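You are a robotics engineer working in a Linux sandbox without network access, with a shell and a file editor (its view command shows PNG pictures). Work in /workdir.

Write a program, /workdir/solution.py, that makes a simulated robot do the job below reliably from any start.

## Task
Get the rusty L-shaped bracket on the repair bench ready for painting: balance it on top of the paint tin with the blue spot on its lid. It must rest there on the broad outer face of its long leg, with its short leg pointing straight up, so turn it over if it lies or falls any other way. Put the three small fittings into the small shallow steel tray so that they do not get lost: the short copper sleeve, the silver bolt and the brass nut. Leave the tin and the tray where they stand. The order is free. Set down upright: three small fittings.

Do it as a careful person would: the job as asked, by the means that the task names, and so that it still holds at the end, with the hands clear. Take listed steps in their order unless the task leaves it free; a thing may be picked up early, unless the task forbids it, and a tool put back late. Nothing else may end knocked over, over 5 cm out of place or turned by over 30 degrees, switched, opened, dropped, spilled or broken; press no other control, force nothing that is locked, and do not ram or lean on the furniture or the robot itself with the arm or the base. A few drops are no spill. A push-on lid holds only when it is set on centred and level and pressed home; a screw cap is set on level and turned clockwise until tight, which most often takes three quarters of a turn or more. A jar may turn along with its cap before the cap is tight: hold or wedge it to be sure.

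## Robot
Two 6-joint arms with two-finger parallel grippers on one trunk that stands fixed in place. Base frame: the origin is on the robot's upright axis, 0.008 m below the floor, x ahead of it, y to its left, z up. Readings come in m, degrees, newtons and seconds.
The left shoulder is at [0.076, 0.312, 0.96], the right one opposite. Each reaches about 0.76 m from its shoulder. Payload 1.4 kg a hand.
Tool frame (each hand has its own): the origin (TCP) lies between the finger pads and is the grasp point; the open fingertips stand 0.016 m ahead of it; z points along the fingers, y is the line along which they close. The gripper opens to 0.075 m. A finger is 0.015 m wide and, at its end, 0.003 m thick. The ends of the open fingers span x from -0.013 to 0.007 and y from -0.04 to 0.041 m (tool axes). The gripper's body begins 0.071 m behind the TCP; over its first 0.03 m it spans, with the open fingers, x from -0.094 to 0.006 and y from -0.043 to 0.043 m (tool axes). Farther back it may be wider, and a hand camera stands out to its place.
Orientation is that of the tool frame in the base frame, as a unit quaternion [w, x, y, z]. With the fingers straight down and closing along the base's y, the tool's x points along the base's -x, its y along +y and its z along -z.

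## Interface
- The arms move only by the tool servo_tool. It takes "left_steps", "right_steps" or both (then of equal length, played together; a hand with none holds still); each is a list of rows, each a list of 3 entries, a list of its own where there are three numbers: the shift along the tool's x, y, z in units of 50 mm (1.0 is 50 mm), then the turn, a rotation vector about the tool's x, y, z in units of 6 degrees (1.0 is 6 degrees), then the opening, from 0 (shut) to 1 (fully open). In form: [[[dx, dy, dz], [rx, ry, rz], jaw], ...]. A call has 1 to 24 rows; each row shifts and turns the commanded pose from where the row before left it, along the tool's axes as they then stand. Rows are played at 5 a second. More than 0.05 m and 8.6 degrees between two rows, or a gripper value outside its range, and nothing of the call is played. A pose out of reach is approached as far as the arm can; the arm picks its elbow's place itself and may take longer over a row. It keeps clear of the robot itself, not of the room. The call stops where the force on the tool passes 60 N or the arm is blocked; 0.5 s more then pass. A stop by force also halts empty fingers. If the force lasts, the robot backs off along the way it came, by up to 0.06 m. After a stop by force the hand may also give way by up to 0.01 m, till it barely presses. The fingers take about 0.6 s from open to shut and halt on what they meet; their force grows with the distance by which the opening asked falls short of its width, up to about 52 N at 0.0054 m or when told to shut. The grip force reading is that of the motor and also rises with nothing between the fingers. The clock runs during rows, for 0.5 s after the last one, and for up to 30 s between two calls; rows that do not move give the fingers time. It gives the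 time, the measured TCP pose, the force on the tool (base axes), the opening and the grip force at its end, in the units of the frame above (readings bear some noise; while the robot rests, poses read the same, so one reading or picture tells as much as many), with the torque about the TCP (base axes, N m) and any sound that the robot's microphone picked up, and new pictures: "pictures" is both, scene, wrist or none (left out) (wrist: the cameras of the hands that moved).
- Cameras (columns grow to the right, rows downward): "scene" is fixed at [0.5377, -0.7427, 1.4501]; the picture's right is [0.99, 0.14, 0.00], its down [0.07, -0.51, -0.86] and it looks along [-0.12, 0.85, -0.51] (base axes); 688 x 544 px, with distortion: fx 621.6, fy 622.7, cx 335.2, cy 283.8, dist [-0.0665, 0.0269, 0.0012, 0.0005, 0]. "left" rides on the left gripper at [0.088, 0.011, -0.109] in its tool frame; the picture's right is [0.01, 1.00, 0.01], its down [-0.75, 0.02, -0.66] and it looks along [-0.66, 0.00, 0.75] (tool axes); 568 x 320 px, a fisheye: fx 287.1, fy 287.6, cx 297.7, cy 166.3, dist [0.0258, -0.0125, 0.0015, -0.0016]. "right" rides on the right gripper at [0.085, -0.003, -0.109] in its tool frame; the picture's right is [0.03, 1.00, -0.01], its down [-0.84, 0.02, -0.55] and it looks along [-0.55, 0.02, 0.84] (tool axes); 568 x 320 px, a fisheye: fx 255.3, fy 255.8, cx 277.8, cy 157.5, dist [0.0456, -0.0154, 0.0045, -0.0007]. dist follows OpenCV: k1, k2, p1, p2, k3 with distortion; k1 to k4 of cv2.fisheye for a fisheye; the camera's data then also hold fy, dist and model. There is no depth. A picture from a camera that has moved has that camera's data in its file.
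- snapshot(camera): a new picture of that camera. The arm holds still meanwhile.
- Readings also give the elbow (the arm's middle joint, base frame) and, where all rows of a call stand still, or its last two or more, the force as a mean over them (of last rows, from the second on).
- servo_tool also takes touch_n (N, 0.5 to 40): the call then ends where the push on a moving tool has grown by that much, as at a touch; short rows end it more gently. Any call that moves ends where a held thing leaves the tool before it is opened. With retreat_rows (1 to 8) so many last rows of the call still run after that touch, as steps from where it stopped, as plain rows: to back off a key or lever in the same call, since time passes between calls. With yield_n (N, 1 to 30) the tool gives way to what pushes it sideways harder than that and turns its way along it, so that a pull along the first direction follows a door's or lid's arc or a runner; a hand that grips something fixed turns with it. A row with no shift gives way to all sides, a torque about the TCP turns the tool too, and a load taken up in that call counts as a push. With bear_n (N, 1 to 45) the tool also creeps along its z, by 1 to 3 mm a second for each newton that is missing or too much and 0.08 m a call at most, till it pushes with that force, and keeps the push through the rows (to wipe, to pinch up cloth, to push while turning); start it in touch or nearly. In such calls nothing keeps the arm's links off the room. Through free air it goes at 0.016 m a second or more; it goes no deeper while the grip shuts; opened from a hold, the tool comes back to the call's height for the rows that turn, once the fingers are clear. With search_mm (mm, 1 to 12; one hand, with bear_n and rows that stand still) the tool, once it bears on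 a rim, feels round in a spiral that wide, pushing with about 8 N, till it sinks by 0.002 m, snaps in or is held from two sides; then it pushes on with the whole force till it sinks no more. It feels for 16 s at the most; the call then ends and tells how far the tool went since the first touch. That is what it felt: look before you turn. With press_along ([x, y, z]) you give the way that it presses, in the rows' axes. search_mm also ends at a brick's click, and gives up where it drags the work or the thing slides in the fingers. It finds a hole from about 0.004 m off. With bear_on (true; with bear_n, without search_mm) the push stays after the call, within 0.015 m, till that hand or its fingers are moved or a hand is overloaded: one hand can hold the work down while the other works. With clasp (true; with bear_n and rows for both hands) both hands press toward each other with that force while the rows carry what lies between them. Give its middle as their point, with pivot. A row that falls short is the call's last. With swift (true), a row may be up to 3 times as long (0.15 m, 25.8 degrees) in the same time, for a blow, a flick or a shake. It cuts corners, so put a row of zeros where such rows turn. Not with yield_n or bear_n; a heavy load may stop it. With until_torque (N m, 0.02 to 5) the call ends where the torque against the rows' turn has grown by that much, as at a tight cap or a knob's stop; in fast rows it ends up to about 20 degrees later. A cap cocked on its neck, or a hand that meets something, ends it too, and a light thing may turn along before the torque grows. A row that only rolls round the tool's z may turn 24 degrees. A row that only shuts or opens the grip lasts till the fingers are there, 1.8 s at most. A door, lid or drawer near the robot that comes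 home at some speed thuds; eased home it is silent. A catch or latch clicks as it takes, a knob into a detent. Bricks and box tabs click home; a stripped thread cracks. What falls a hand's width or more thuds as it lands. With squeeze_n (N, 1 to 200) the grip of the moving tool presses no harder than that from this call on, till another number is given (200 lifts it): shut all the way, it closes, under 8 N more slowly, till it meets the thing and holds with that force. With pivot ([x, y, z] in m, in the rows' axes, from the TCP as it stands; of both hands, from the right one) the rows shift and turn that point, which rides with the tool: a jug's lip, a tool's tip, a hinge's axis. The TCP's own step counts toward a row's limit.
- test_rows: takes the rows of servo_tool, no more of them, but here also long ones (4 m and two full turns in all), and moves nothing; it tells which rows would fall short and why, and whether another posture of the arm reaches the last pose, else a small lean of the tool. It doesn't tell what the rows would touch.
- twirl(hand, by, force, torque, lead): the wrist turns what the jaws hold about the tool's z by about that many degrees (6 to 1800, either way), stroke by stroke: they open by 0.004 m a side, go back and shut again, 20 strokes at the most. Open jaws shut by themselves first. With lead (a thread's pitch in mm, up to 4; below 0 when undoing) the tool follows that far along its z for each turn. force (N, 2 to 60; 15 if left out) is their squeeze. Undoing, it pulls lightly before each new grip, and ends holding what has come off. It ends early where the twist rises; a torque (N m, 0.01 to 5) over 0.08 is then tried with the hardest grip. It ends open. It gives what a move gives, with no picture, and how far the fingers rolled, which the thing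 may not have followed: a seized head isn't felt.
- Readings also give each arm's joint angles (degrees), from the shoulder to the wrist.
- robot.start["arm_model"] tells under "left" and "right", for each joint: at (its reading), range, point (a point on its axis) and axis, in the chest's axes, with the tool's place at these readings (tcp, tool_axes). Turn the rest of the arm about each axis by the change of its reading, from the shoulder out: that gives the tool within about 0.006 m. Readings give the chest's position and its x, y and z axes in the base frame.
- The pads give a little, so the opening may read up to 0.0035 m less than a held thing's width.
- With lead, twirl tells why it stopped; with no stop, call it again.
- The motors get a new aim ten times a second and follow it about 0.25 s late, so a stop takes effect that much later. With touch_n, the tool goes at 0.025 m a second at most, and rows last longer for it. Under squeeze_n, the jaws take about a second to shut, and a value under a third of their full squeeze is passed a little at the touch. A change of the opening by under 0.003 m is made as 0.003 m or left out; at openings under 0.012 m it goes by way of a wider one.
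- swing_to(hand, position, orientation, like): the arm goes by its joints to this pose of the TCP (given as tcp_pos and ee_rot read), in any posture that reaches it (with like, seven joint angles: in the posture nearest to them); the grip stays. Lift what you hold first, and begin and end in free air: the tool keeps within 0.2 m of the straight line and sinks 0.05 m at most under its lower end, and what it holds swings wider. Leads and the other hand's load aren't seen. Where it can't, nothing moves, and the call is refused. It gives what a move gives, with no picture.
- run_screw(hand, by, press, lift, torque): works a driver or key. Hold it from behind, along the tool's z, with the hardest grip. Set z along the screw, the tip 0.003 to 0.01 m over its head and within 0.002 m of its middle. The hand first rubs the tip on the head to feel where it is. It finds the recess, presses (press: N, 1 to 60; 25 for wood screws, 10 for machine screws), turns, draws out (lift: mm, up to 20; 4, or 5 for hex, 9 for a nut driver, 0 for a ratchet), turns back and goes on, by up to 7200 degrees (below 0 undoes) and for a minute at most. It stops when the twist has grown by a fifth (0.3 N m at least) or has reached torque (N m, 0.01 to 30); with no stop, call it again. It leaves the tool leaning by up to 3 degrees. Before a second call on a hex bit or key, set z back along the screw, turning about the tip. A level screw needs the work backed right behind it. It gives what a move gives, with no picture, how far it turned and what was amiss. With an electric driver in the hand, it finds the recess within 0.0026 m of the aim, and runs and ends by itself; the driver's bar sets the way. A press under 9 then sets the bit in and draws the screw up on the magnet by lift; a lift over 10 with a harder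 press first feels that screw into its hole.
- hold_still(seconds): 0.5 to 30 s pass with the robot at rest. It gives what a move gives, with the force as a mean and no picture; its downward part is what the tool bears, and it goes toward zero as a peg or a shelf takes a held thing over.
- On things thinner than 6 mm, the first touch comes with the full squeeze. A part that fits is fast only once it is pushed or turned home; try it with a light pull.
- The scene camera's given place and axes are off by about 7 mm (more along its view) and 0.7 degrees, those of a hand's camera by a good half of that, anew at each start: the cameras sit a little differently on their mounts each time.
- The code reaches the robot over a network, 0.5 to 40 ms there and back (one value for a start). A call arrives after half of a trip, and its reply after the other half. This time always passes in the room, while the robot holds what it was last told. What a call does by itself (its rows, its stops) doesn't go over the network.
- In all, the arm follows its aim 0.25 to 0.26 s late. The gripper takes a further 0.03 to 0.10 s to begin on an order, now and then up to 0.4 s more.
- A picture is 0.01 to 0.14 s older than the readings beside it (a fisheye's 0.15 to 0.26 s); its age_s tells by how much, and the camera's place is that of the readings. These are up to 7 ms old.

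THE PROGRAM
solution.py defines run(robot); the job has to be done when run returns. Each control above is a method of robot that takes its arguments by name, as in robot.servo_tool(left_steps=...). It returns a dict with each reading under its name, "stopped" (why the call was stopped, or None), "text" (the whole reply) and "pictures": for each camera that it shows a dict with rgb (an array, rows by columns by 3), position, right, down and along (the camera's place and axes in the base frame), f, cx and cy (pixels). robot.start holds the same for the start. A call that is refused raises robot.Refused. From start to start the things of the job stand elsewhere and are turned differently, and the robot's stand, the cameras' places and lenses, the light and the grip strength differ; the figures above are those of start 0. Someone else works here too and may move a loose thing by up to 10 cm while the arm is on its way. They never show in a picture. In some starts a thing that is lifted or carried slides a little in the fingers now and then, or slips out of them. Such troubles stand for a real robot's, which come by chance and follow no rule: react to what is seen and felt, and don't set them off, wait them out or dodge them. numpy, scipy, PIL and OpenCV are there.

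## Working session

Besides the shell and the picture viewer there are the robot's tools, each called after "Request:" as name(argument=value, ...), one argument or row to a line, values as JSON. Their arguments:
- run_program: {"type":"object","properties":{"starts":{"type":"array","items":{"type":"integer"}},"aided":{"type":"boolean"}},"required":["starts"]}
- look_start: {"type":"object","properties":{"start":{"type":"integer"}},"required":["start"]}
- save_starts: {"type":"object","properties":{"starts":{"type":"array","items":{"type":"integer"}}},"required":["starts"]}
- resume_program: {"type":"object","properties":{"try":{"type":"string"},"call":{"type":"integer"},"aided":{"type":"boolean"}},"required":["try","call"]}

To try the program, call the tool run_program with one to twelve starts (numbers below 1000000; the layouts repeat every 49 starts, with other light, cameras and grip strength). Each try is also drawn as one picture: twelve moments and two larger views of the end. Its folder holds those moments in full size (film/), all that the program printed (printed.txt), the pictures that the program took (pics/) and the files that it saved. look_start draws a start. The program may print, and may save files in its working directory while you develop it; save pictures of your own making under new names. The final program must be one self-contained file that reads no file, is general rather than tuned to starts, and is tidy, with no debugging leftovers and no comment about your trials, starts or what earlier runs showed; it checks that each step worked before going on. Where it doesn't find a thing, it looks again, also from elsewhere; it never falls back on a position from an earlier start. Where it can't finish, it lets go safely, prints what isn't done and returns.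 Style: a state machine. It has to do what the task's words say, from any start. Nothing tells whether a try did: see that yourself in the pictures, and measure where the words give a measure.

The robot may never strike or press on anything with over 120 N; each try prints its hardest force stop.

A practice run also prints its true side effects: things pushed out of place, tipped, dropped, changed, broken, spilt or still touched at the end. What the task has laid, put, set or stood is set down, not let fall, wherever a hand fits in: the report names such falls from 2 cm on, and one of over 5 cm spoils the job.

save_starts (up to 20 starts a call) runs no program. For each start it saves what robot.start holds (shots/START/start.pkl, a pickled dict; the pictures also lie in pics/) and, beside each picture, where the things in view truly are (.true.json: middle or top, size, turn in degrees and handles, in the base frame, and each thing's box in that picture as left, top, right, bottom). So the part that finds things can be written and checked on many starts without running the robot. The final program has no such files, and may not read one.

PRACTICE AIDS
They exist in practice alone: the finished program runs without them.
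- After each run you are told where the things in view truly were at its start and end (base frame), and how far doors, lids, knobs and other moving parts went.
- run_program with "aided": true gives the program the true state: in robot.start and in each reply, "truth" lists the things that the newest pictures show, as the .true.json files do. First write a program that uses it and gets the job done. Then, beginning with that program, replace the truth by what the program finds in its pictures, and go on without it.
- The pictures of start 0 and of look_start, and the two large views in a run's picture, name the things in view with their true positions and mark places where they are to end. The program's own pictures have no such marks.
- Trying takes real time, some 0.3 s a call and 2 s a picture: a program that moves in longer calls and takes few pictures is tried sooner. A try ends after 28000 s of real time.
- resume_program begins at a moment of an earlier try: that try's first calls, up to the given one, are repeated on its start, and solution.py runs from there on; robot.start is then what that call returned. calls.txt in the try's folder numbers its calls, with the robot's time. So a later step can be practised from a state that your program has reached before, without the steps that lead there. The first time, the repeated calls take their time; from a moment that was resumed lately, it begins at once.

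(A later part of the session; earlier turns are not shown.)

```bash
cd /workdir && cat src/g_vision.py src/h_motion.py
```

```text
# ------------------------------------------------------------------------------------------ vision

def ramp(value, low, high):
    return np.clip((value - low) / (high - low), 0, 1)


def paints(rgb):
    """How clearly each pixel shows one of the strong paints: orange or red, green, and blue."""
    red, green, blue = np.moveaxis(np.log(rgb.astype(np.float32) + 12), -1, 0)
    return np.stack([ramp(red - green, 0.45, 0.65), ramp(green - np.maximum(red, blue - 0.15), 0.12, 0.35),
                     ramp(blue - red, 0.3, 0.6)], -1)


def locate_machines(views, height):
    """Finds the bench's frame by the shaker's orange front and the machines' coloured buttons."""
    def spot(centre, radius):
        return np.r_[ring(radius, 10), ring(radius / 2, 5)][:, ::-1] + centre

    front = np.r_[grid([6], np.linspace(-52, 194, 12), [6, 80]), grid([6], [-52, -25, 25, 170, 194], [25, 45, 65])]
    marks = [(front, 0, 2), (spot([0, 0, 50], 13), 1, 2), (spot([9, -330, 40], 13), 1, 1),
             (spot([18, 370, 158], 6), 0, 1), (spot([-190, -832, 45], 6), 0, 1)]
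    maps = [paints(view.rgb) * view.hand.open_view(view.opening)[..., None] for view in views]

    def frames(places):
        return make_pose(turn(Z, places[:, 2]), np.c_[places[:, :2], np.full(len(places), height)])

    def support(places):
        seen = [sum(sample(painted, view.project(carry(frames(places), points * MM)))[..., paint].mean(1)
                    for view, painted in zip(views, maps)) for points, paint, _ in marks]
        return sum(weight * np.log(0.3 + amount) for amount, (_, _, weight) in zip(seen, marks)), np.array(seen)

    guesses = []
    for view, painted in zip(views, maps):
        _, _, stats, middles = cv2.connectedComponentsWithStats((painted[..., 1] > 0.5).astype(np.uint8))
        framed = sample(cv2.blur(painted[..., 0], (31, 31)), middles) > 0.25
        for button in view.on_level(middles[1:][(framed & (stats[:, 4] > 15))[1:]], height + 0.05):
            guesses.append(grid(button[:1], button[1:2], np.arange(-120, 120, 2) * DEG))
    if not guesses:
        return None
    guesses = np.concatenate(guesses)
    best = guesses[support(guesses)[0].argmax()]
    for step in (8, 5, 3, 2, 1, 0.5):
        guesses = best + grid(*[np.arange(-3, 4)] * 3) * [MM, MM, 0.2 * DEG] * step
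        total, seen = support(guesses)
        best, seen = guesses[total.argmax()], seen[:, total.argmax()]
    convincing = min(seen[:2]) > 1 and seen[2:].sum() > 0.7
    return Thing(MACHINES, frames(best[None])[0]) if convincing else None


def likeness(finish, tints):
    """How well colours, reckoned from the bench's, suit a finish: 0 to 1."""
    red, yellow, light = np.moveaxis(tints, -1, 0)
    if finish == "steel":
        return ramp(-yellow, 0.03, 0.14) * ramp(red + yellow, -1.3, -0.9) * ramp(light, -0.45, -0.2)
    if finish == "brass":
        return ramp(np.maximum(yellow, red), 0.05, 0.2) * (0.5 + 0.5 * ramp(yellow - red, -0.15, 0.03))
    if finish == "copper":
        return ramp(red, 0.08, 0.28)
    if finish == "rust":
        return ramp(red, 0.06, 0.2) * (0.5 + 0.5 * ramp(red - yellow, -0.05, 0.08))
    if finish == "blue":
        return ramp(-red - yellow, 0.8, 1.2)
    if finish == "cards":
        return ramp(np.maximum(-1.7 * red, -yellow), 0.6, 0.9)
    return np.ones_like(red)


def outline(thing, part, view):
    """Points round a part's outline in the thing's frame, their outward directions, and the pixels each stands for."""
    eye = thing.inward(view.eye)
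    ahead = unit(part.corners.mean(0) - eye)
    sight = part.corners - eye
    flat = sight @ np.linalg.svd(ahead[None])[2][1:].T / np.maximum(sight @ ahead, 5 * MM)[:, None]
    start = cv2.convexHull(flat.astype(np.float32), returnPoints=False)[:, 0]
    end = np.roll(start, -1)
    arc = np.r_[0, np.cumsum(length(unit(sight[end]) - unit(sight[start])))] / Calibration.PIXEL
    count = int(np.clip(arc[-1] / 2.5, 16, 70))
    edge, along = np.divmod(np.interp((np.arange(count) + 0.5) / count * arc[-1], arc, np.arange(len(arc))), 1)
    start, end = start[edge.astype(int)], end[edge.astype(int)]
    points = part.corners[start] + along[:, None] * (part.corners[end] - part.corners[start])
    normals = unit(np.cross(sight[start], sight[end]))
    normals *= -np.sign(normals @ ahead)[:, None]
    own = np.full(count, part not in thing.kind.mouths or ahead @ unit(part.corners.mean(0)) < -0.25)
    for other in thing.kind.parts:
        if other is not part and part in thing.kind.parts:
            own &= ~other.hides(eye, eye + 3 * (points + normals * MM - eye))
    return points[own], normals[own], arc[-1] / count


def edge_match(finish, deep, inner, outer, far, before, after):
    """How well colours sampled across an outline, and two along it, show the edge of something with this finish."""
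    across, along, inside, outside = (np.einsum("...i,...i", change, change)
                                      for change in (inner - outer, before - after, deep - inner, outer - far))
    edge = (across - along) / (across + along + 0.2 * (inside + outside) + 0.06 ** 2)
    suits = ramp((outer - inner)[..., 2], 0, 0.05) if finish == "dark" else likeness(finish, (deep + inner) / 2)
    return edge * (0.45 + 0.55 * suits)


def outline_match(thing, poses, sizes, views, screens, blur=0.0):
    """How well the pictures show the outline at poses near the thing's (0 to 1), and the most of it in one view."""
    total, pixels, most = np.zeros(len(poses)), 0.0, 0.0
    for view in views:
        in_view = in_all = 0.0
        for part, finish in thing.kind.looks:
            points, normals, weight = outline(thing, part, view)
            placed = thing.outward(points)
            visible = sample(view.clear, view.project(placed)) > 0
            in_all += weight * len(points)
            for screen in screens if visible.any() else ():
                visible &= ~screen.hides(view.eye, placed)
            if not visible.any():
                continue
            step = np.maximum(1.5 * Calibration.PIXEL * length(placed - view.eye), blur)[:, None] * normals
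            aside = np.cross(step, unit(points - thing.inward(view.eye)))
            probes = np.concatenate([(points + offset)[visible] for offset in (-2.2 * step, -step, step, 2.2 * step, aside, -aside)])
            probes = (probes * sizes[:, None, None]) @ poses[:, :3, :3].transpose(0, 2, 1) + poses[:, None, :3, 3]
            match = edge_match(finish, *np.split(sample(view.tints, view.project(probes)), 6, axis=1))
            total += weight * match.sum(1)
            in_view += weight * visible.sum()
        pixels += in_view
        most = max(most, in_view / in_all)
    return total / (pixels + 10), most


def nearest_views(thing, views, count):
    views = [view for view in views if sample(view.clear, view.project(thing.outward(thing.kind.skin))).mean() > 0.15]
    return sorted(views, key=lambda view: length(view.eye - thing.position))[:count]


def fit(thing, views, screens, spread, axes=np.eye(3)):
    """Moves the thing to where its outline suits the pictures best.

    The spread tells how far it may be off: along three axes, about them, and in size."""
    random = np.random.default_rng(0)
    middle = thing.kind.corners.mean(0, keepdims=True)
    views = nearest_views(thing, views, 6)
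    for scale, keep in [(1, 1), (0.6, 2), (0.4, 4), (0.25, 6), (0.15, 8), (0.1, 8), (0.06, 8)]:
        def moved(changes):
            centre = thing.outward(middle)[0]
            motion = make_pose(rotation_matrix(changes[..., 3:6] @ axes.T), centre + changes[..., :3] @ axes.T)
            return motion @ shifted(thing.pose, -centre), np.clip(thing.size + changes[..., 6], 0.85, 1.15)

        trials = np.r_[np.zeros((1, 7)), random.normal(size=(140, 7))] * spread * scale
        match, _ = outline_match(thing, *moved(trials), views, screens, blur=0.4 * scale * max(spread[:3]))
        pose, size = moved(trials[np.argsort(-match)[:keep]].mean(0))
        thing = replace(thing, pose=pose, size=float(size))
    return judged(thing, views, screens)


def judged(thing, views, screens):
    match, seen = outline_match(thing, thing.pose[None], np.array([thing.size]), views, screens)
    return replace(thing, score=match[0], seen=seen)


def level_spread(kind, shift, height=0.0, size=0.0):
    """The spread for the fit of a thing that rests on a level top."""
    return np.array([shift, shift, height, 0, 0, min(shift / kind.radius, 0.4), size])


def evidence(finish, views, screens, points):
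    """How well the pictures agree that each point has this finish. Pixels that show known things don't count."""
    total, weights = np.zeros(points.shape[:-1]), np.full(points.shape[:-1], 1.5)
    for view in views:
        free = view.clear.copy()
        for screen in screens:
            for part in screen.kind.parts:
                corners = screen.outward(part.corners)
                edges = np.linspace(corners[:, None], corners[None], 5 if len(corners) < 10 else 2).reshape(-1, 3)
                edges = edges[(edges - view.eye) @ view.pose[:3, Z] > 0]
                if len(edges) > 2 and length(part.high - part.low) < 1:
                    cv2.fillConvexPoly(free, cv2.convexHull(view.project(edges).astype(np.int32)), 0)
        free = cv2.erode(free, np.ones((5, 5), np.uint8)).astype(np.float32)
        votes = sample(np.dstack([likeness(finish, view.tints) * free, free]), view.project(points))
        nearness = 1 / length(points - view.eye)
        total += votes[..., 0] * nearness
        weights += votes[..., 1] * nearness
    return total / weights


def locate_cards(views, screens, points):
    """Finds the card stand, which is only in the way, by its blue, green and purple cards."""
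    votes = evidence("cards", views, screens, points + 65 * MM * UP) ** 2
    around = votes * (length(points[:, None] - points) < 0.07)
    best = around[around.sum(1).argmax()]
    return Thing(CARDS, make_pose(position=np.average(points, 0, best))) if best.sum() > 0.05 else None


def telltale_points(kind):
    """Points in the thing at which its colour is expected."""
    if kind.hollow:
        return np.concatenate([np.linspace([*wall.low[:2], wall.high[Z]], wall.high, 12) for wall in kind.hollow])
    random = np.random.default_rng(0)
    return np.concatenate([(random.choice(part.corners, (30, 3)) * random.dirichlet([0.5] * 3, 30)[..., None]).sum(1)
                           for part, finish in kind.looks if finish == kind.finish])


def colour_merits(kind, rest, views, screens, frame, xs, ys, yaws):
    """How well the colours suit the thing at each turn and each place of a grid in the frame."""
    cell = xs[1] - xs[0]
    border = int(kind.radius / cell) + 1
    wide = [values[0] + cell * np.arange(-border, len(values) + border) for values in (xs, ys)]
    points = carry(kind.rests[rest], telltale_points(kind))
    levels = np.linspace(points[:, Z].min(), points[:, Z].max(), 2 * int(np.ptp(points[:, Z]) / (18 * MM)) + 3)[1::2]
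    volume = evidence(kind.finish, views, [] if kind is TIN else screens, carry(frame, grid(*wide, levels)))
    volume = volume.reshape(len(wide[X]), len(wide[Y]), -1).transpose(2, 0, 1).astype(np.float32, order="C")
    around = int(max(30 * MM, kind.radius) / cell)
    volume -= 0.7 * ndimage.uniform_filter(volume, (1, around, around))
    windows = np.lib.stride_tricks.sliding_window_view(volume, (len(xs), len(ys)), (1, 2))
    level = np.abs(points[:, Z, None] - levels).argmin(1)
    offsets = (carry(make_pose(turn(Z, yaws)), points) / cell).round().astype(int) + border
    return np.array([sum(windows[k, i, j] for k, (i, j, _) in zip(level, cells)) for cells in offsets]) / len(points)


def edge_merits(kind, rest, views, screens, frame, xs, ys, yaws):
    """The same by the outline. That is slower, but works on a top that mirrors all colours."""
    shifts = grid(xs, ys, [0]) @ frame[:3, :3].T
    things = [Thing(kind, frame @ make_pose(turn(Z, yaw)) @ kind.rests[rest]) for yaw in yaws]
    middles = [replace(thing, pose=shifted(thing.pose, shifts.mean(0))) for thing in things]
    views = nearest_views(middles[0], views, 3)
    merits = [outline_match(middle, shifted(thing.pose, shifts), np.ones(len(shifts)), views, [], xs[1] - xs[0])[0]
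              * fits_among(thing, shifted(thing.pose, shifts), screens) for thing, middle in zip(things, middles)]
    return np.reshape(merits, (len(yaws), len(xs), len(ys)))


def fits_among(thing, poses, others):
    """Whether there is room for the thing at each pose."""
    skin = carry(poses, thing.kind.skin * thing.size)
    return np.all([other.gap(skin, 0.0, MM) > (-12 if other.kind is MACHINES else -2) * MM for other in others], 0)


def search(kind, views, screens, merits, frame, low, high):
    """The likely poses of a thing that rests on the frame's level, between two corners in that frame."""
    cell = max(2.5 * MM, kind.radius / 25)
    span = int(kind.radius / 2 / cell)
    xs, ys = (np.arange(low[k], high[k] + 1.5 * cell, cell) for k in (X, Y))
    for rest in range(len(kind.rests)):
        repeat = kind.repeat if rest == 0 else 2 * np.pi
        yaws = np.arange(0, max(repeat, DEG), 2 * cell / kind.radius)
        merit = merits(kind, rest, views, screens, frame, xs, ys, yaws)
        for rank in range(4 if rest == 0 else 2):
            k, i, j = np.unravel_index(merit.argmax(), merit.shape)
            if merit[k, i, j] < 0.06:
                break
            alike = (np.cos(yaws - yaws[k]) > 0.7) | (repeat <= np.pi)
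            merit[alike, max(i - span, 0):i + span + 1, max(j - span, 0):j + span + 1] = -1
            for yaw in yaws[k] + np.array([0, np.pi] if rank == 0 and kind.repeat > np.pi else [0]):
                guess = Thing(kind, frame @ make_pose(turn(Z, yaw), [xs[i], ys[j], 0]) @ kind.rests[rest])
                yield fit(guess, views, screens, level_spread(kind, 1.5 * cell, size=0.04))
# ------------------------------------------------------------------------------------------ motion

class Trouble(Exception):
    """A step did not go as planned."""


class Slipped(Trouble):
    """A thing has left the fingers."""


def finger_balls():
    """Small balls over both faces of one finger. They grow towards the root, to leave a margin there."""
    stations = gripper_parts(0)[0].reshape(-1, 4, 3)[::-1]
    balls = []
    for z in np.array([16, 12, 7, 1, -6, -14, -23, -33, -45, -58, -71]) * MM:
        front, back, thick = (np.interp(z, stations[:, 0, Z], stations[:, k, axis]) for k, axis in ((0, X), (2, X), (1, Y)))
        radius = (16 * MM - z) * 0.06
        count = int(np.ceil((front - back) / (5 * MM + 2 * radius))) + 1
        balls.append(grid(np.linspace(back, front, count), [radius / 2, thick], [z], [radius]))
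    return np.concatenate(balls)


FINGER_BALLS = finger_balls()
PALM_BALLS = np.r_[grid(np.linspace(-88, -2, 5), np.linspace(-38, 38, 5), [-83], [19]), grid([-84], [0], [-104], [20]),
                   grid([-44], [0], np.linspace(-112, -190, 4), [38])] * MM


def fingertip_height(tool, opening):
    """The height of the fingertips' lowest corner."""
    x, y, z = np.moveaxis(tool[..., Z, :3], -1, 0)
    return tool[..., Z, 3] + np.minimum(7 * x, -6 * x) * MM + 16 * MM * z - np.abs(y) * (opening / 2 + 3 * MM)


class Arm:
    """Moves one arm. Its poses and joint angles are the true ones, with the reading errors taken out."""

    def __init__(self, robot, side):
        self.robot = robot
        self.side = side
        self.reply = robot.start
        self.hand = HandModel(side, robot.start)
        self.aim = self.hand.read_pose(robot.start)
        self.aim_is_exact = False
        self.jaws = FULL_OPENING
        self.slack = np.zeros(6)
        self.load = None

    @property
    def linkage(self):
        return self.hand.linkage

    @property
    def joints(self):
        read = self.hand.read_joints(self.reply)
        return read + self.hand.joint_error(read) + self.slack

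    @property
    def pose(self):
        return self.linkage.forward(self.joints)

    @property
    def opening(self):
        return self.reply[self.side + "_grip_width"]

    @property
    def droop(self):
        """About how far the joints give under the load."""
        return np.array([0, 0.8, 0.5, 0.8, 0, 0]) * DEG * (self.load is not None and self.load.kind is BRACKET)

    @property
    def unhindered(self):
        """The joint angles that the arm would come to if nothing held it back."""
        return self.joints + self.hand.nominal.inverse(self.aim) + self.droop - self.hand.read_joints(self.reply)

    def as_read(self, joints):
        return joints - self.hand.joint_error(joints) - self.slack

    def margin(self, joints):
        """How far the joints are from their limits; a straight arm counts as out of reach."""
        read = joints - self.hand.joint_error(self.hand.read_joints(self.reply))
        return np.minimum(self.linkage.margin(read), joints[..., 2] - Linkage.LOWEST[2])

    def posture(self, azimuth, radius, height, pitch, roll=0.0, yaw=0.0):
        """The tool's pose at a place given about the shoulder, leaning outward by the pitch."""
        heading = turn(Z, azimuth)
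        position = heading[..., X] * np.expand_dims(radius, -1) + self.linkage.base
        position[..., Z] = height
        return make_pose(heading @ turn(Y, np.pi - pitch) @ turn(X, yaw) @ turn(Z, roll), position)

    def balls(self, joints, opening):
        """Centres and radii of balls that fill the hand and the arm."""
        points, axes, tool = self.linkage.chain(joints)
        camera = carry(self.hand.mount, [[0, 0, -12 * MM]])[0]
        stalk = np.linspace([-0.02, 0, -0.118, 0.011], [*camera, 0.011], 8)
        local = np.r_[FINGER_BALLS, FINGER_BALLS * [1, -1, 1, 1], PALM_BALLS, stalk, [[*camera, 0.012]]]
        shoulder, elbow, pitch, yaw = (points[..., j, :] for j in (1, 2, 3, 4))
        motors = np.stack([yaw - 0.045 * axes[..., 4, :], yaw - 0.072 * axes[..., 4, :], pitch], -2)
        links = [np.linspace(start, end, 6, axis=-2) for start, end in ((elbow, pitch), ((shoulder + elbow) / 2, elbow))]
        centres = np.concatenate([carry(tool, local[:, :3]), motors, *links], -2)
        spread = (tool[..., :3, Y] * np.expand_dims(opening, -1) / 2)[..., None, :]
        centres[..., :2 * len(FINGER_BALLS), :] += np.repeat([1, -1], len(FINGER_BALLS))[:, None] * spread
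        return centres, np.r_[local[:, 3], np.full(15, 0.048)]

    def call(self, control, **arguments):
        self.reply = getattr(self.robot, control)(**arguments)
        if self.reply["stopped"] or "out of reach" in self.reply["text"]:
            self.aim, self.aim_is_exact = self.hand.read_pose(self.reply), False
            raise Trouble(f"the {self.side} arm stopped: {self.reply['stopped'] or 'out of reach'}")

    def play(self, aims, **options):
        """Sends the commanded pose through the given poses, one row each."""
        steps = invert(np.array([self.aim, *aims[:-1]])) @ aims
        rows = [[(step[:3, 3] / 0.05).tolist(), (rotation_vector(step[:3, :3]) / (6 * DEG)).tolist(),
                 float(self.jaws / FULL_OPENING)] for step in steps]
        for first in range(0, len(rows), 24):
            self.call("servo_tool", **{self.side + "_steps": rows[first:first + 24]}, **options)
        self.aim = aims[-1]

    def anchor_aim(self):
        """Names the commanded pose outright, since rows only add to it. For free air only."""
        q = self.hand.nominal.inverse(self.aim) / DEG
        sign = -1 if self.side == "left" else 1
        self.call("swing_to", hand=self.side, position=self.aim[:3, 3].tolist(),
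                  orientation=np.roll(Rotation.from_matrix(self.aim[:3, :3]).as_quat(), 1).tolist(),
                  like=np.r_[sign * q[0], q[1], 0, q[2], q[3], 90 + sign * q[4], sign * q[5]].tolist())
        self.aim_is_exact = True

    def follow(self, route, pace=1.0):
        """Moves through the given joint angles, starting and ending gently."""
        nominal = self.hand.nominal
        corners = [nominal.inverse(self.aim), *nominal.limited(self.as_read(np.array(route)) - self.droop)]
        fine = np.concatenate([np.linspace(a, b, 12) for a, b in zip(corners, corners[1:])])
        poses = nominal.forward(fine)
        steps = invert(poses[:-1]) @ poses[1:]
        effort = np.maximum(length(steps[:, :3, 3]) / 0.045, length(rotation_vector(steps[:, :3, :3])) / (8 * DEG))
        effort = np.r_[0, np.cumsum(effort + 1e-9)]
        time = np.linspace(0, 1, int(1.35 * effort[-1] / pace) + 3)[1:]
        progress = effort[-1] * (time - 0.33 * np.sin(2 * np.pi * time) / (2 * np.pi))
        self.play(nominal.forward(np.stack([np.interp(progress, effort, q) for q in fine.T], -1)))

    def glide(self, start, end, pace=0.4):
        """Moves the TCP along a straight line between two poses of the same orientation."""
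        self.follow(self.linkage.inverse(np.linspace(start, end, 6)[1:]), pace)

    def nudge(self, shift, twist=(0, 0, 0)):
        nominal = self.hand.nominal
        aim = make_pose(rotation_matrix(twist) @ self.aim[:3, :3], self.aim[:3, 3] + shift)
        ends = nominal.inverse(self.aim), nominal.limited(nominal.inverse(aim))
        self.play(nominal.forward(np.linspace(*ends, 2 + int(length(shift) / (8 * MM)))[1:]))

    def settle(self, goal):
        """Takes out what the soft joints leave between the tool and its goal."""
        for _ in range(5):
            shift, twist = difference(goal, self.pose)
            if length(shift) > 1.5 * MM or length(twist) > 1.2 * DEG:
                self.nudge(at_most(0.8 * shift, 12 * MM), at_most(0.6 * twist, 2 * DEG))

    def relax(self):
        """Brings the commanded pose to where the hand is, so that it presses on nothing."""
        shift, twist = difference(self.hand.read_pose(self.reply), self.aim)
        self.nudge(shift, at_most(twist, 8 * DEG))

    def feel_towards(self, goal, way, beyond=0.0):
        """Goes on in small steps till the goal is passed by so much or the hand is held up; returns what is left."""
        left, sent = [], [0.0]
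        for _ in range(25):
            miss = (goal - self.pose)[:3, 3]
            left.append(miss @ way)
            since = np.flatnonzero(sent[-1] - np.array(sent) >= (1.5 if left[-1] < 3 * MM else 3.5) * MM)
            lag = (self.linkage.forward(self.unhindered) - self.pose)[:3, 3] @ way
            stalled = len(since) > 0 and left[since[-1]] - left[-1] < 0.6 * MM and lag > 4 * MM
            if stalled or lag > 14 * MM or left[-1] + beyond < 0.5 * MM:
                break
            step = min(np.clip(0.4 * left[-1], 2 * MM, 12 * MM), left[-1] + beyond)
            self.nudge(step * way + at_most(0.7 * (miss - left[-1] * way), 8 * MM))
            sent.append(sent[-1] + step)
        if length(miss - left[-1] * way) > 8 * MM:
            raise Trouble(f"the {self.side} hand was held off its way")
        return left[-1]

    def set_jaws(self, opening, **options):
        self.jaws = float(np.clip(opening, 0, FULL_OPENING))
        self.play([self.aim] * 3, **options)

    def picture(self):
        self.play([self.aim] * 2, pictures="wrist")
        return View(self.hand, self.reply)
```

```bash
cd /workdir && cat src/i_world.py src/j_finder.py
```

```text
# ------------------------------------------------------------------------------------------- world

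class World:
    """What is known of the bench and the things on it, and how to move and look among them."""

    def __init__(self, robot):
        self.arms = [Arm(robot, side) for side in ("left", "right")]
        self.calibration = Calibration([arm.hand for arm in self.arms])
        self.views = self.calibration.views
        self.things = {}
        self.random = np.random.default_rng(0)

    @property
    def height(self):
        return self.calibration.height

    def other(self, arm):
        return self.arms[1 - self.arms.index(arm)]

    def apart_from(self, *kinds):
        return [thing for thing in self.things.values() if thing.kind not in kinds]

    def in_tray(self, kind):
        if kind not in self.things or TRAY not in self.things:
            return False
        corners = self.things[TRAY].inward(self.things[kind].corners)
        return (np.abs(corners[:, :2]) < TRAY.parts[0].high[:2] - MM).all()

    def gaps(self, arm, joints, opening, load=None, things=None):
        """For each set of joint angles: the least distance from the things, and that from the bench top."""
        if len(joints) == 0:
            return np.zeros(0), np.zeros(0)
        centres, radii = arm.balls(joints, opening)
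        if load is not None:
            skin = load.outward(load.kind.skin)
            centres = np.concatenate([carry(arm.linkage.forward(joints), skin), centres], -2)
            radii = np.r_[np.zeros(len(skin)), radii]
        things = self.things.values() if things is None else things
        theirs, their_radii = self.other(arm).balls(self.other(arm).joints, FULL_OPENING)
        theirs = theirs[their_radii > 0.03]
        apart = length(centres[:, ::-3, None] - theirs) - radii[::-3, None] - 0.11
        own_base = length(centres[:, :-15, :2] - arm.linkage.base[:2]) - radii[:-15] - 0.075
        gaps = [thing.gap(centres, radii) for thing in things] + [apart.min((1, 2)), own_base.min(1)]
        return np.min(gaps, 0), (centres[..., Z] - radii).min(-1) - self.height

    def route(self, arm, goal):
        """A clear way to the goal: straight, or by way of places above and nearer to the shoulder."""
        def lifted(joints, up, back):
            pose = shifted(arm.linkage.forward(joints), turn(Z, joints[0]) @ [-back, 0, up])
            error = joints - arm.as_read(joints)
            return np.clip(arm.linkage.inverse(pose), Linkage.LOWEST + error, Linkage.HIGHEST + error)

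        start = arm.joints
        opening = max(arm.opening, arm.jaws)
        ends = np.minimum(*self.gaps(arm, np.array([start, goal]), opening, arm.load))
        detours = grid([0, 0.04, 0.09, 0.15, 0.22], [0, 0.07, 0.16, 0.28])
        for leave, arrive in sorted(itertools.product(detours, repeat=2), key=lambda pair: np.sum(pair)):
            corners = [start, lifted(start, *leave), lifted(goal, *arrive), goal]
            path = np.concatenate([np.linspace(a, b, 2 + int(np.abs((b - a) * [1, 1, 1, 0.5, 0.5, 0.4]).max() / (2 * DEG)))
                                   for a, b in zip(corners, corners[1:])])
            from_ends = length(arm.linkage.forward(path)[:, None, :3, 3] - arm.linkage.forward([start, goal])[:, :3, 3])
            needed = np.minimum((ends - 2 * MM + 0.15 * from_ends).min(1), 20 * MM)
            if all((np.minimum(*self.gaps(arm, path[k::4], opening, arm.load)) >= needed[k::4]).all() for k in range(4)):
                return corners[1:]
        return None

    def travel(self, arm, goal):
        route = self.route(arm, goal)
        if route is None:
            raise Trouble(f"no clear way for the {arm.side} arm")
        arm.follow(route, pace=1.0 if arm.load is None else 0.7)
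        if not arm.aim_is_exact:
            arm.anchor_aim()

    def home(self, arm):
        outward = 35 * DEG * np.sign(arm.linkage.base[Y])
        return arm.linkage.inverse(arm.posture(outward, 0.28, 1.11, 28 * DEG))

    def park(self, arm):
        if np.abs(arm.joints - self.home(arm)).max() > 5 * DEG:
            self.travel(arm, self.home(arm))

    def photograph(self, arm):
        """Takes a picture and refines the calibration by it. The known things follow the older pictures."""
        view = arm.picture()
        before, height = np.array([old.pose for old in self.views]), self.height
        self.calibration.add(view)
        if MACHINES in self.things:
            self.calibration.adjust()
            arm.slack = view.slack.copy()
            moves = np.array([old.pose for old in self.views[:-1]]) @ invert(before)
            for kind, thing in self.things.items():
                move = np.average(moves, 0, length(before[:, :3, 3] - thing.position) ** -2)
                position = np.r_[(move @ thing.pose)[:2, 3], thing.position[Z] + self.height - height]
                self.things[kind] = replace(thing, pose=make_pose(turn(Z, move[Y, X]) @ thing.pose[:3, :3], position))
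            view.compare_with_wood(self.bench_points(15 * MM))
        return view

    def bench_points(self, spacing):
        """Points all over the free part of the bench."""
        machines = self.things[MACHINES]
        points = machines.outward(grid(*[np.arange(WORK_AREA[0, k], WORK_AREA[1, k], spacing) for k in (X, Y)], [2 * MM]))
        return points[machines.gap(points[:, None], 0.0) > 0]

    def sweep(self, azimuths):
        """Pictures from well above the bench and close to the shoulders, where nothing can be in the way."""
        for arm in self.arms:
            side = np.sign(arm.linkage.base[Y])
            middle = np.median(azimuths)
            for azimuth, roll in [(middle - 10, 75), (middle - 10, -75)] + [(azimuth, 0) for azimuth in azimuths]:
                pose = arm.posture(side * azimuth * DEG, 0.29, 1.12, 32 * DEG, side * roll * DEG)
                arm.follow([arm.linkage.inverse(pose)])
                self.photograph(arm)
            arm.follow([self.home(arm)])

    def sharpness(self, hand, cameras, opening, points, hidden_by):
        """How finely cameras at the given poses show the points from above, in pixels a millimetre."""
        sight = points - cameras[:, None, :3, 3]
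        pixels = hand.lens.project(sight @ cameras[:, :3, :3])
        clear = ramp(ndimage.distance_transform_edt(np.pad(hand.open_view(opening), 1))[1:-1, 1:-1], 5, 25)
        fine = sample(clear, pixels) * np.sqrt(np.maximum(-unit(sight)[..., Z], 0)) * 0.27 / np.maximum(length(sight), 0.15)
        for k, camera in enumerate(cameras):
            for thing in hidden_by:
                fine[k] *= ~thing.hides(camera[:3, 3], points)
        return fine

    def look(self, points, earlier=(), arms=None):
        """Takes the picture that adds most to what the earlier views show of the points."""
        screens = [self.things[kind] for kind in (MACHINES, TIN) if kind in self.things]
        known = [(self.sharpness(view.hand, view.pose[None], view.opening, points, screens)[0], unit(points - view.eye))
                 for view in earlier]

        def gain(arm, joints, hidden_by):
            cameras = arm.linkage.forward(joints) @ arm.hand.mount
            directions = unit(points - cameras[:, None, :3, 3])
            before = sum(fine ** 2 * (0.3 + np.exp(8 * ((directions * old).sum(-1) - 1))) for fine, old in known)
            fine = self.sharpness(arm.hand, cameras, arm.opening, points, hidden_by)
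            return np.log1p(fine ** 2 / (0.1 + before)).mean(1) / (1 + 0.06 * length(joints - arm.joints))

        choices = []
        lowest = 0.165 if UNSEEN in self.things else 0.04
        for arm in arms or self.arms:
            targets = self.random.choice(points, 1500) - arm.linkage.base
            aside, short, height, pitch, roll, yaw = self.random.uniform(
                [-25 * DEG, -0.03, lowest, -5 * DEG, -112 * DEG, -25 * DEG],
                [25 * DEG, 0.32, lowest + 0.12, 60 * DEG, 112 * DEG, 25 * DEG], (len(targets), 6)).T
            joints = arm.linkage.inverse(arm.posture(np.arctan2(targets[:, Y], targets[:, X]) + aside,
                                                     length(targets[:, :2]) - short, self.height + height, pitch, roll, yaw))
            joints = joints[arm.margin(joints) > 2 * DEG]
            joints = joints[np.argsort(-gain(arm, joints, []))[:150]]
            joints = joints[np.minimum(*self.gaps(arm, joints, arm.opening, arm.load)) > 25 * MM][:25]
            choices += zip(gain(arm, joints, screens), [arm] * len(joints), joints)
        for worth, arm, joints in sorted(choices, key=lambda choice: -choice[0])[:5]:
            if worth > 0:
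                self.park(self.other(arm))
                if self.route(arm, joints) is not None:
                    self.travel(arm, joints)
                    return self.photograph(arm)
        return None
# ----------------------------------------------------------------------------------------- finding

class Finder:
    """Keeps track of where the loose things are."""

    CONVINCING = {TIN: 0.45, TRAY: 0.5, BRACKET: 0.5, SLEEVE: 0.45, NUT: 0.42, BOLT: 0.3}
    MOST_SEARCHES = 5

    def __init__(self, world):
        self.world = world
        self.since = dict.fromkeys(LOOSE, 0)    # for each thing, the first picture since it last moved
        self.unsure = set()                     # the things that need a close look
        self.last_seen = {}
        self.searches = Counter()
        self.alarms = {}                        # where each thing was when a picture last failed to show it

    def views(self, kind):
        return self.world.views[self.since[kind]:]

    def screens(self, kind):
        return self.world.apart_from(kind, UNSEEN, CARDS)

    def doubt(self, kind):
        """The thing may have moved: the pictures so far no longer count for it."""
        self.since[kind] = len(self.world.views)
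        self.unsure.add(kind)

    @property
    def missing(self):
        return [kind for kind in LOOSE if kind not in self.world.things and self.searches[kind] < self.MOST_SEARCHES]

    def locate_bench(self, tolerance):
        """Finds the bench's height and frame in all pictures so far; tells whether it could."""
        world = self.world
        for arm in world.arms:
            arm.hand.find_fingertips([view.rgb for view in world.views if view.hand is arm.hand])
        world.calibration.adjust(tolerance)
        world.calibration.find_height()
        if world.height is None:
            return False
        world.calibration.adjust(6)
        machines = locate_machines(world.views, world.height)
        if machines is not None:
            world.things[MACHINES] = machines
            for view in world.views:
                view.compare_with_wood(world.bench_points(15 * MM))
        return machines is not None

    def look_over(self, points, earlier, turns):
        """Pictures from high enough to pass over whatever may stand on the bench."""
        world = self.world
        for arm in world.arms:
            world.park(arm)
        world.things[UNSEEN] = replace(world.things[MACHINES], kind=UNSEEN)
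        try:
            first = len(world.views)
            for arms in turns:
                world.look(points, earlier + world.views[first:], arms)
        finally:
            del world.things[UNSEEN]

    def look_for(self, kind):
        """Looks round the place where the thing was lost; failing that, over the whole bench."""
        world = self.world
        if kind in self.last_seen:
            points = world.bench_points(0.03)
            points = points[length((points - self.last_seen.pop(kind).position)[:, :2]) < 0.13 + kind.radius]
            if len(points):
                return self.look_over(points, self.views(kind), [world.arms] * 3)
        return self.look_over(world.bench_points(0.06), self.views(kind), [[arm] for arm in world.arms for _ in range(4)])

    def places(self, kind, near=None):
        """Where a thing may rest. For each top: how to search it, a frame on it, and two corners in that frame."""
        things = self.world.things
        tops = [(colour_merits, things[MACHINES].pose, *WORK_AREA)]
        if kind in FITTINGS and TRAY in things:
            inside = TRAY.parts[0].high[:2] - 12 * MM
            tops.append((edge_merits, shifted(things[TRAY].pose, TRAY_FLOOR * UP), -inside, inside))
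        if kind is BRACKET and TIN in things:
            inside = TIN_BODY.high[:2] + 20 * MM
            tops.append((colour_merits, shifted(things[TIN].pose, TIN_LID * things[TIN].size * UP), -inside, inside))
        for merits, frame, low, high in tops:
            if near is not None:
                centre = carry(invert(frame), [near.position])[0, :2]
                low, high = np.maximum(low, centre - 20 * MM), np.minimum(high, centre + 20 * MM)
            if (low < high).all() and (near is None or abs(frame[Z, 3] - near.foot) < 20 * MM):
                yield merits, frame, low, high

    def ranked(self, things):
        """Those poses of a thing for which there is room, the likeliest first."""
        possible = [thing for thing in things if fits_among(thing, thing.pose[None], self.screens(thing.kind))[0]]
        return sorted(possible, key=lambda thing: -thing.score * (0.93 if thing.rest else 1))

    def candidates(self, kind, near=None):
        return self.ranked(thing for place in self.places(kind, near)
                           for thing in search(kind, self.views(kind), self.screens(kind), *place))

    def find(self, kind):
        self.searches[kind] += 1
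        found = self.candidates(kind)
        note("find", kind.name, [(round(t.score, 2), t.rest, t.position) for t in found[:3]])
        if found and found[0].score > 0.6 * self.CONVINCING[kind]:
            self.world.things[kind] = found[0]
            self.unsure.add(kind)

    def find_cards(self):
        """The card stand is kept at the shredder's end of the bench."""
        points = self.world.bench_points(15 * MM)
        points = points[self.world.things[MACHINES].inward(points)[:, Y] > 0.2]
        cards = locate_cards(self.world.views, self.world.apart_from(MACHINES, CARDS), points)
        if cards is not None:
            self.world.things[CARDS] = cards

    def look_at(self, thing, count):
        points = thing.corners if thing.kind is not TIN else thing.corners[thing.kind.corners[:, Z] > 0] + 3 * MM * UP
        first = len(self.world.views)
        for _ in range(count):
            self.world.look(points, self.world.views[first:])
        return self.world.views[first:]

    def inspect(self, kind):
        """Measures a thing in new pictures from close by. If they do not show it, it counts as lost."""
        things = self.world.things
        fresh = self.look_at(things[kind], 2)
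        expected = things.pop(kind)
        self.unsure.discard(kind)
        found = self.ranked(fit(thing, fresh, self.screens(kind), level_spread(kind, 3 * MM, size=0.03))
                            for thing in [expected, *self.candidates(kind, expected)[:3]])
        note("inspect", kind.name, [(round(t.score, 2), t.rest) for t in found], [(round(t.seen, 2), round(t.size, 3), t.position, (t.position - expected.position) / MM) for t in found[:1]])
        if found and found[0].score > self.CONVINCING[kind]:
            things[kind] = found[0]
            self.searches[kind] = 0
        elif expected.score > self.CONVINCING[kind]:
            self.lose(expected)
            self.since[kind] -= len(fresh)

    def lose(self, thing):
        """The thing is gone from this pose, but is likely to lie nearby."""
        self.world.things.pop(thing.kind, None)
        self.last_seen[thing.kind] = thing
        self.since[thing.kind] = len(self.world.views)

    def confirm(self, kind, view):
        """Tells whether the picture agrees with the thing's place, and refines that place by it."""
        expected = self.world.things[kind]
        thing = fit(expected, [view], self.screens(kind), level_spread(kind, 2.5 * MM) * [1, 1, 1, 1, 1, 0.3, 1])
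        note("confirm", kind.name, round(thing.score, 2), round(expected.score, 2), round(thing.seen, 2), (thing.position - expected.position) / MM)
        if thing.seen < 0.4:
            return True
        if thing.score < 0.85 * self.CONVINCING[kind] or length(thing.position - expected.position) > 6 * MM + 0.07 * kind.radius:
            looked_into = kind in self.alarms and length(self.alarms[kind] - expected.position) < 5 * MM
            self.alarms[kind] = expected.position
            return looked_into
        if thing.seen > 0.7 and thing.score > self.CONVINCING[kind] and length(view.eye - thing.position) < 0.25:
            self.world.things[kind] = replace(expected, pose=shifted(expected.pose, 0.7 * (thing.position - expected.position)))
        return True

    def review(self, view, place):
        """Checks the things round a place in the newest picture; returns those that seem to have moved."""
        near = [kind for kind in LOOSE if kind in self.world.things and length(self.world.things[kind].position - place) < 0.16]
        moved = [kind for kind in near if not self.confirm(kind, view)]
        for kind in moved:
            self.doubt(kind)
        return moved

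    def in_hand(self, arm, view):
        """The thing in the fingers, as the picture shows it."""
        spread = np.array([4 * MM, MM, 4 * MM, DEG, 12 * DEG, DEG, 0])
        expected = replace(arm.load, pose=view.tool @ arm.load.pose)
        steady, slid = (fit(expected, [view], [], share * spread, view.tool[:3, :3]) for share in (0.15, 1.2))
        note("in hand", arm.load.kind.name, round(steady.score, 2), round(slid.score, 2), round(slid.seen, 2), (slid.position - expected.position) @ view.tool[:3, :3] / MM, rotation_vector(slid.pose[:3, :3] @ expected.pose[:3, :3].T) @ view.tool[:3, :3] / DEG)
        best = slid if slid.score > steady.score + 0.15 else steady
        moved = length(best.corners - expected.corners).max() > 4 * MM + 0.06 * best.kind.radius
        return replace(best, pose=invert(view.tool) @ best.pose) if moved and best.score > 0.45 else arm.load
```

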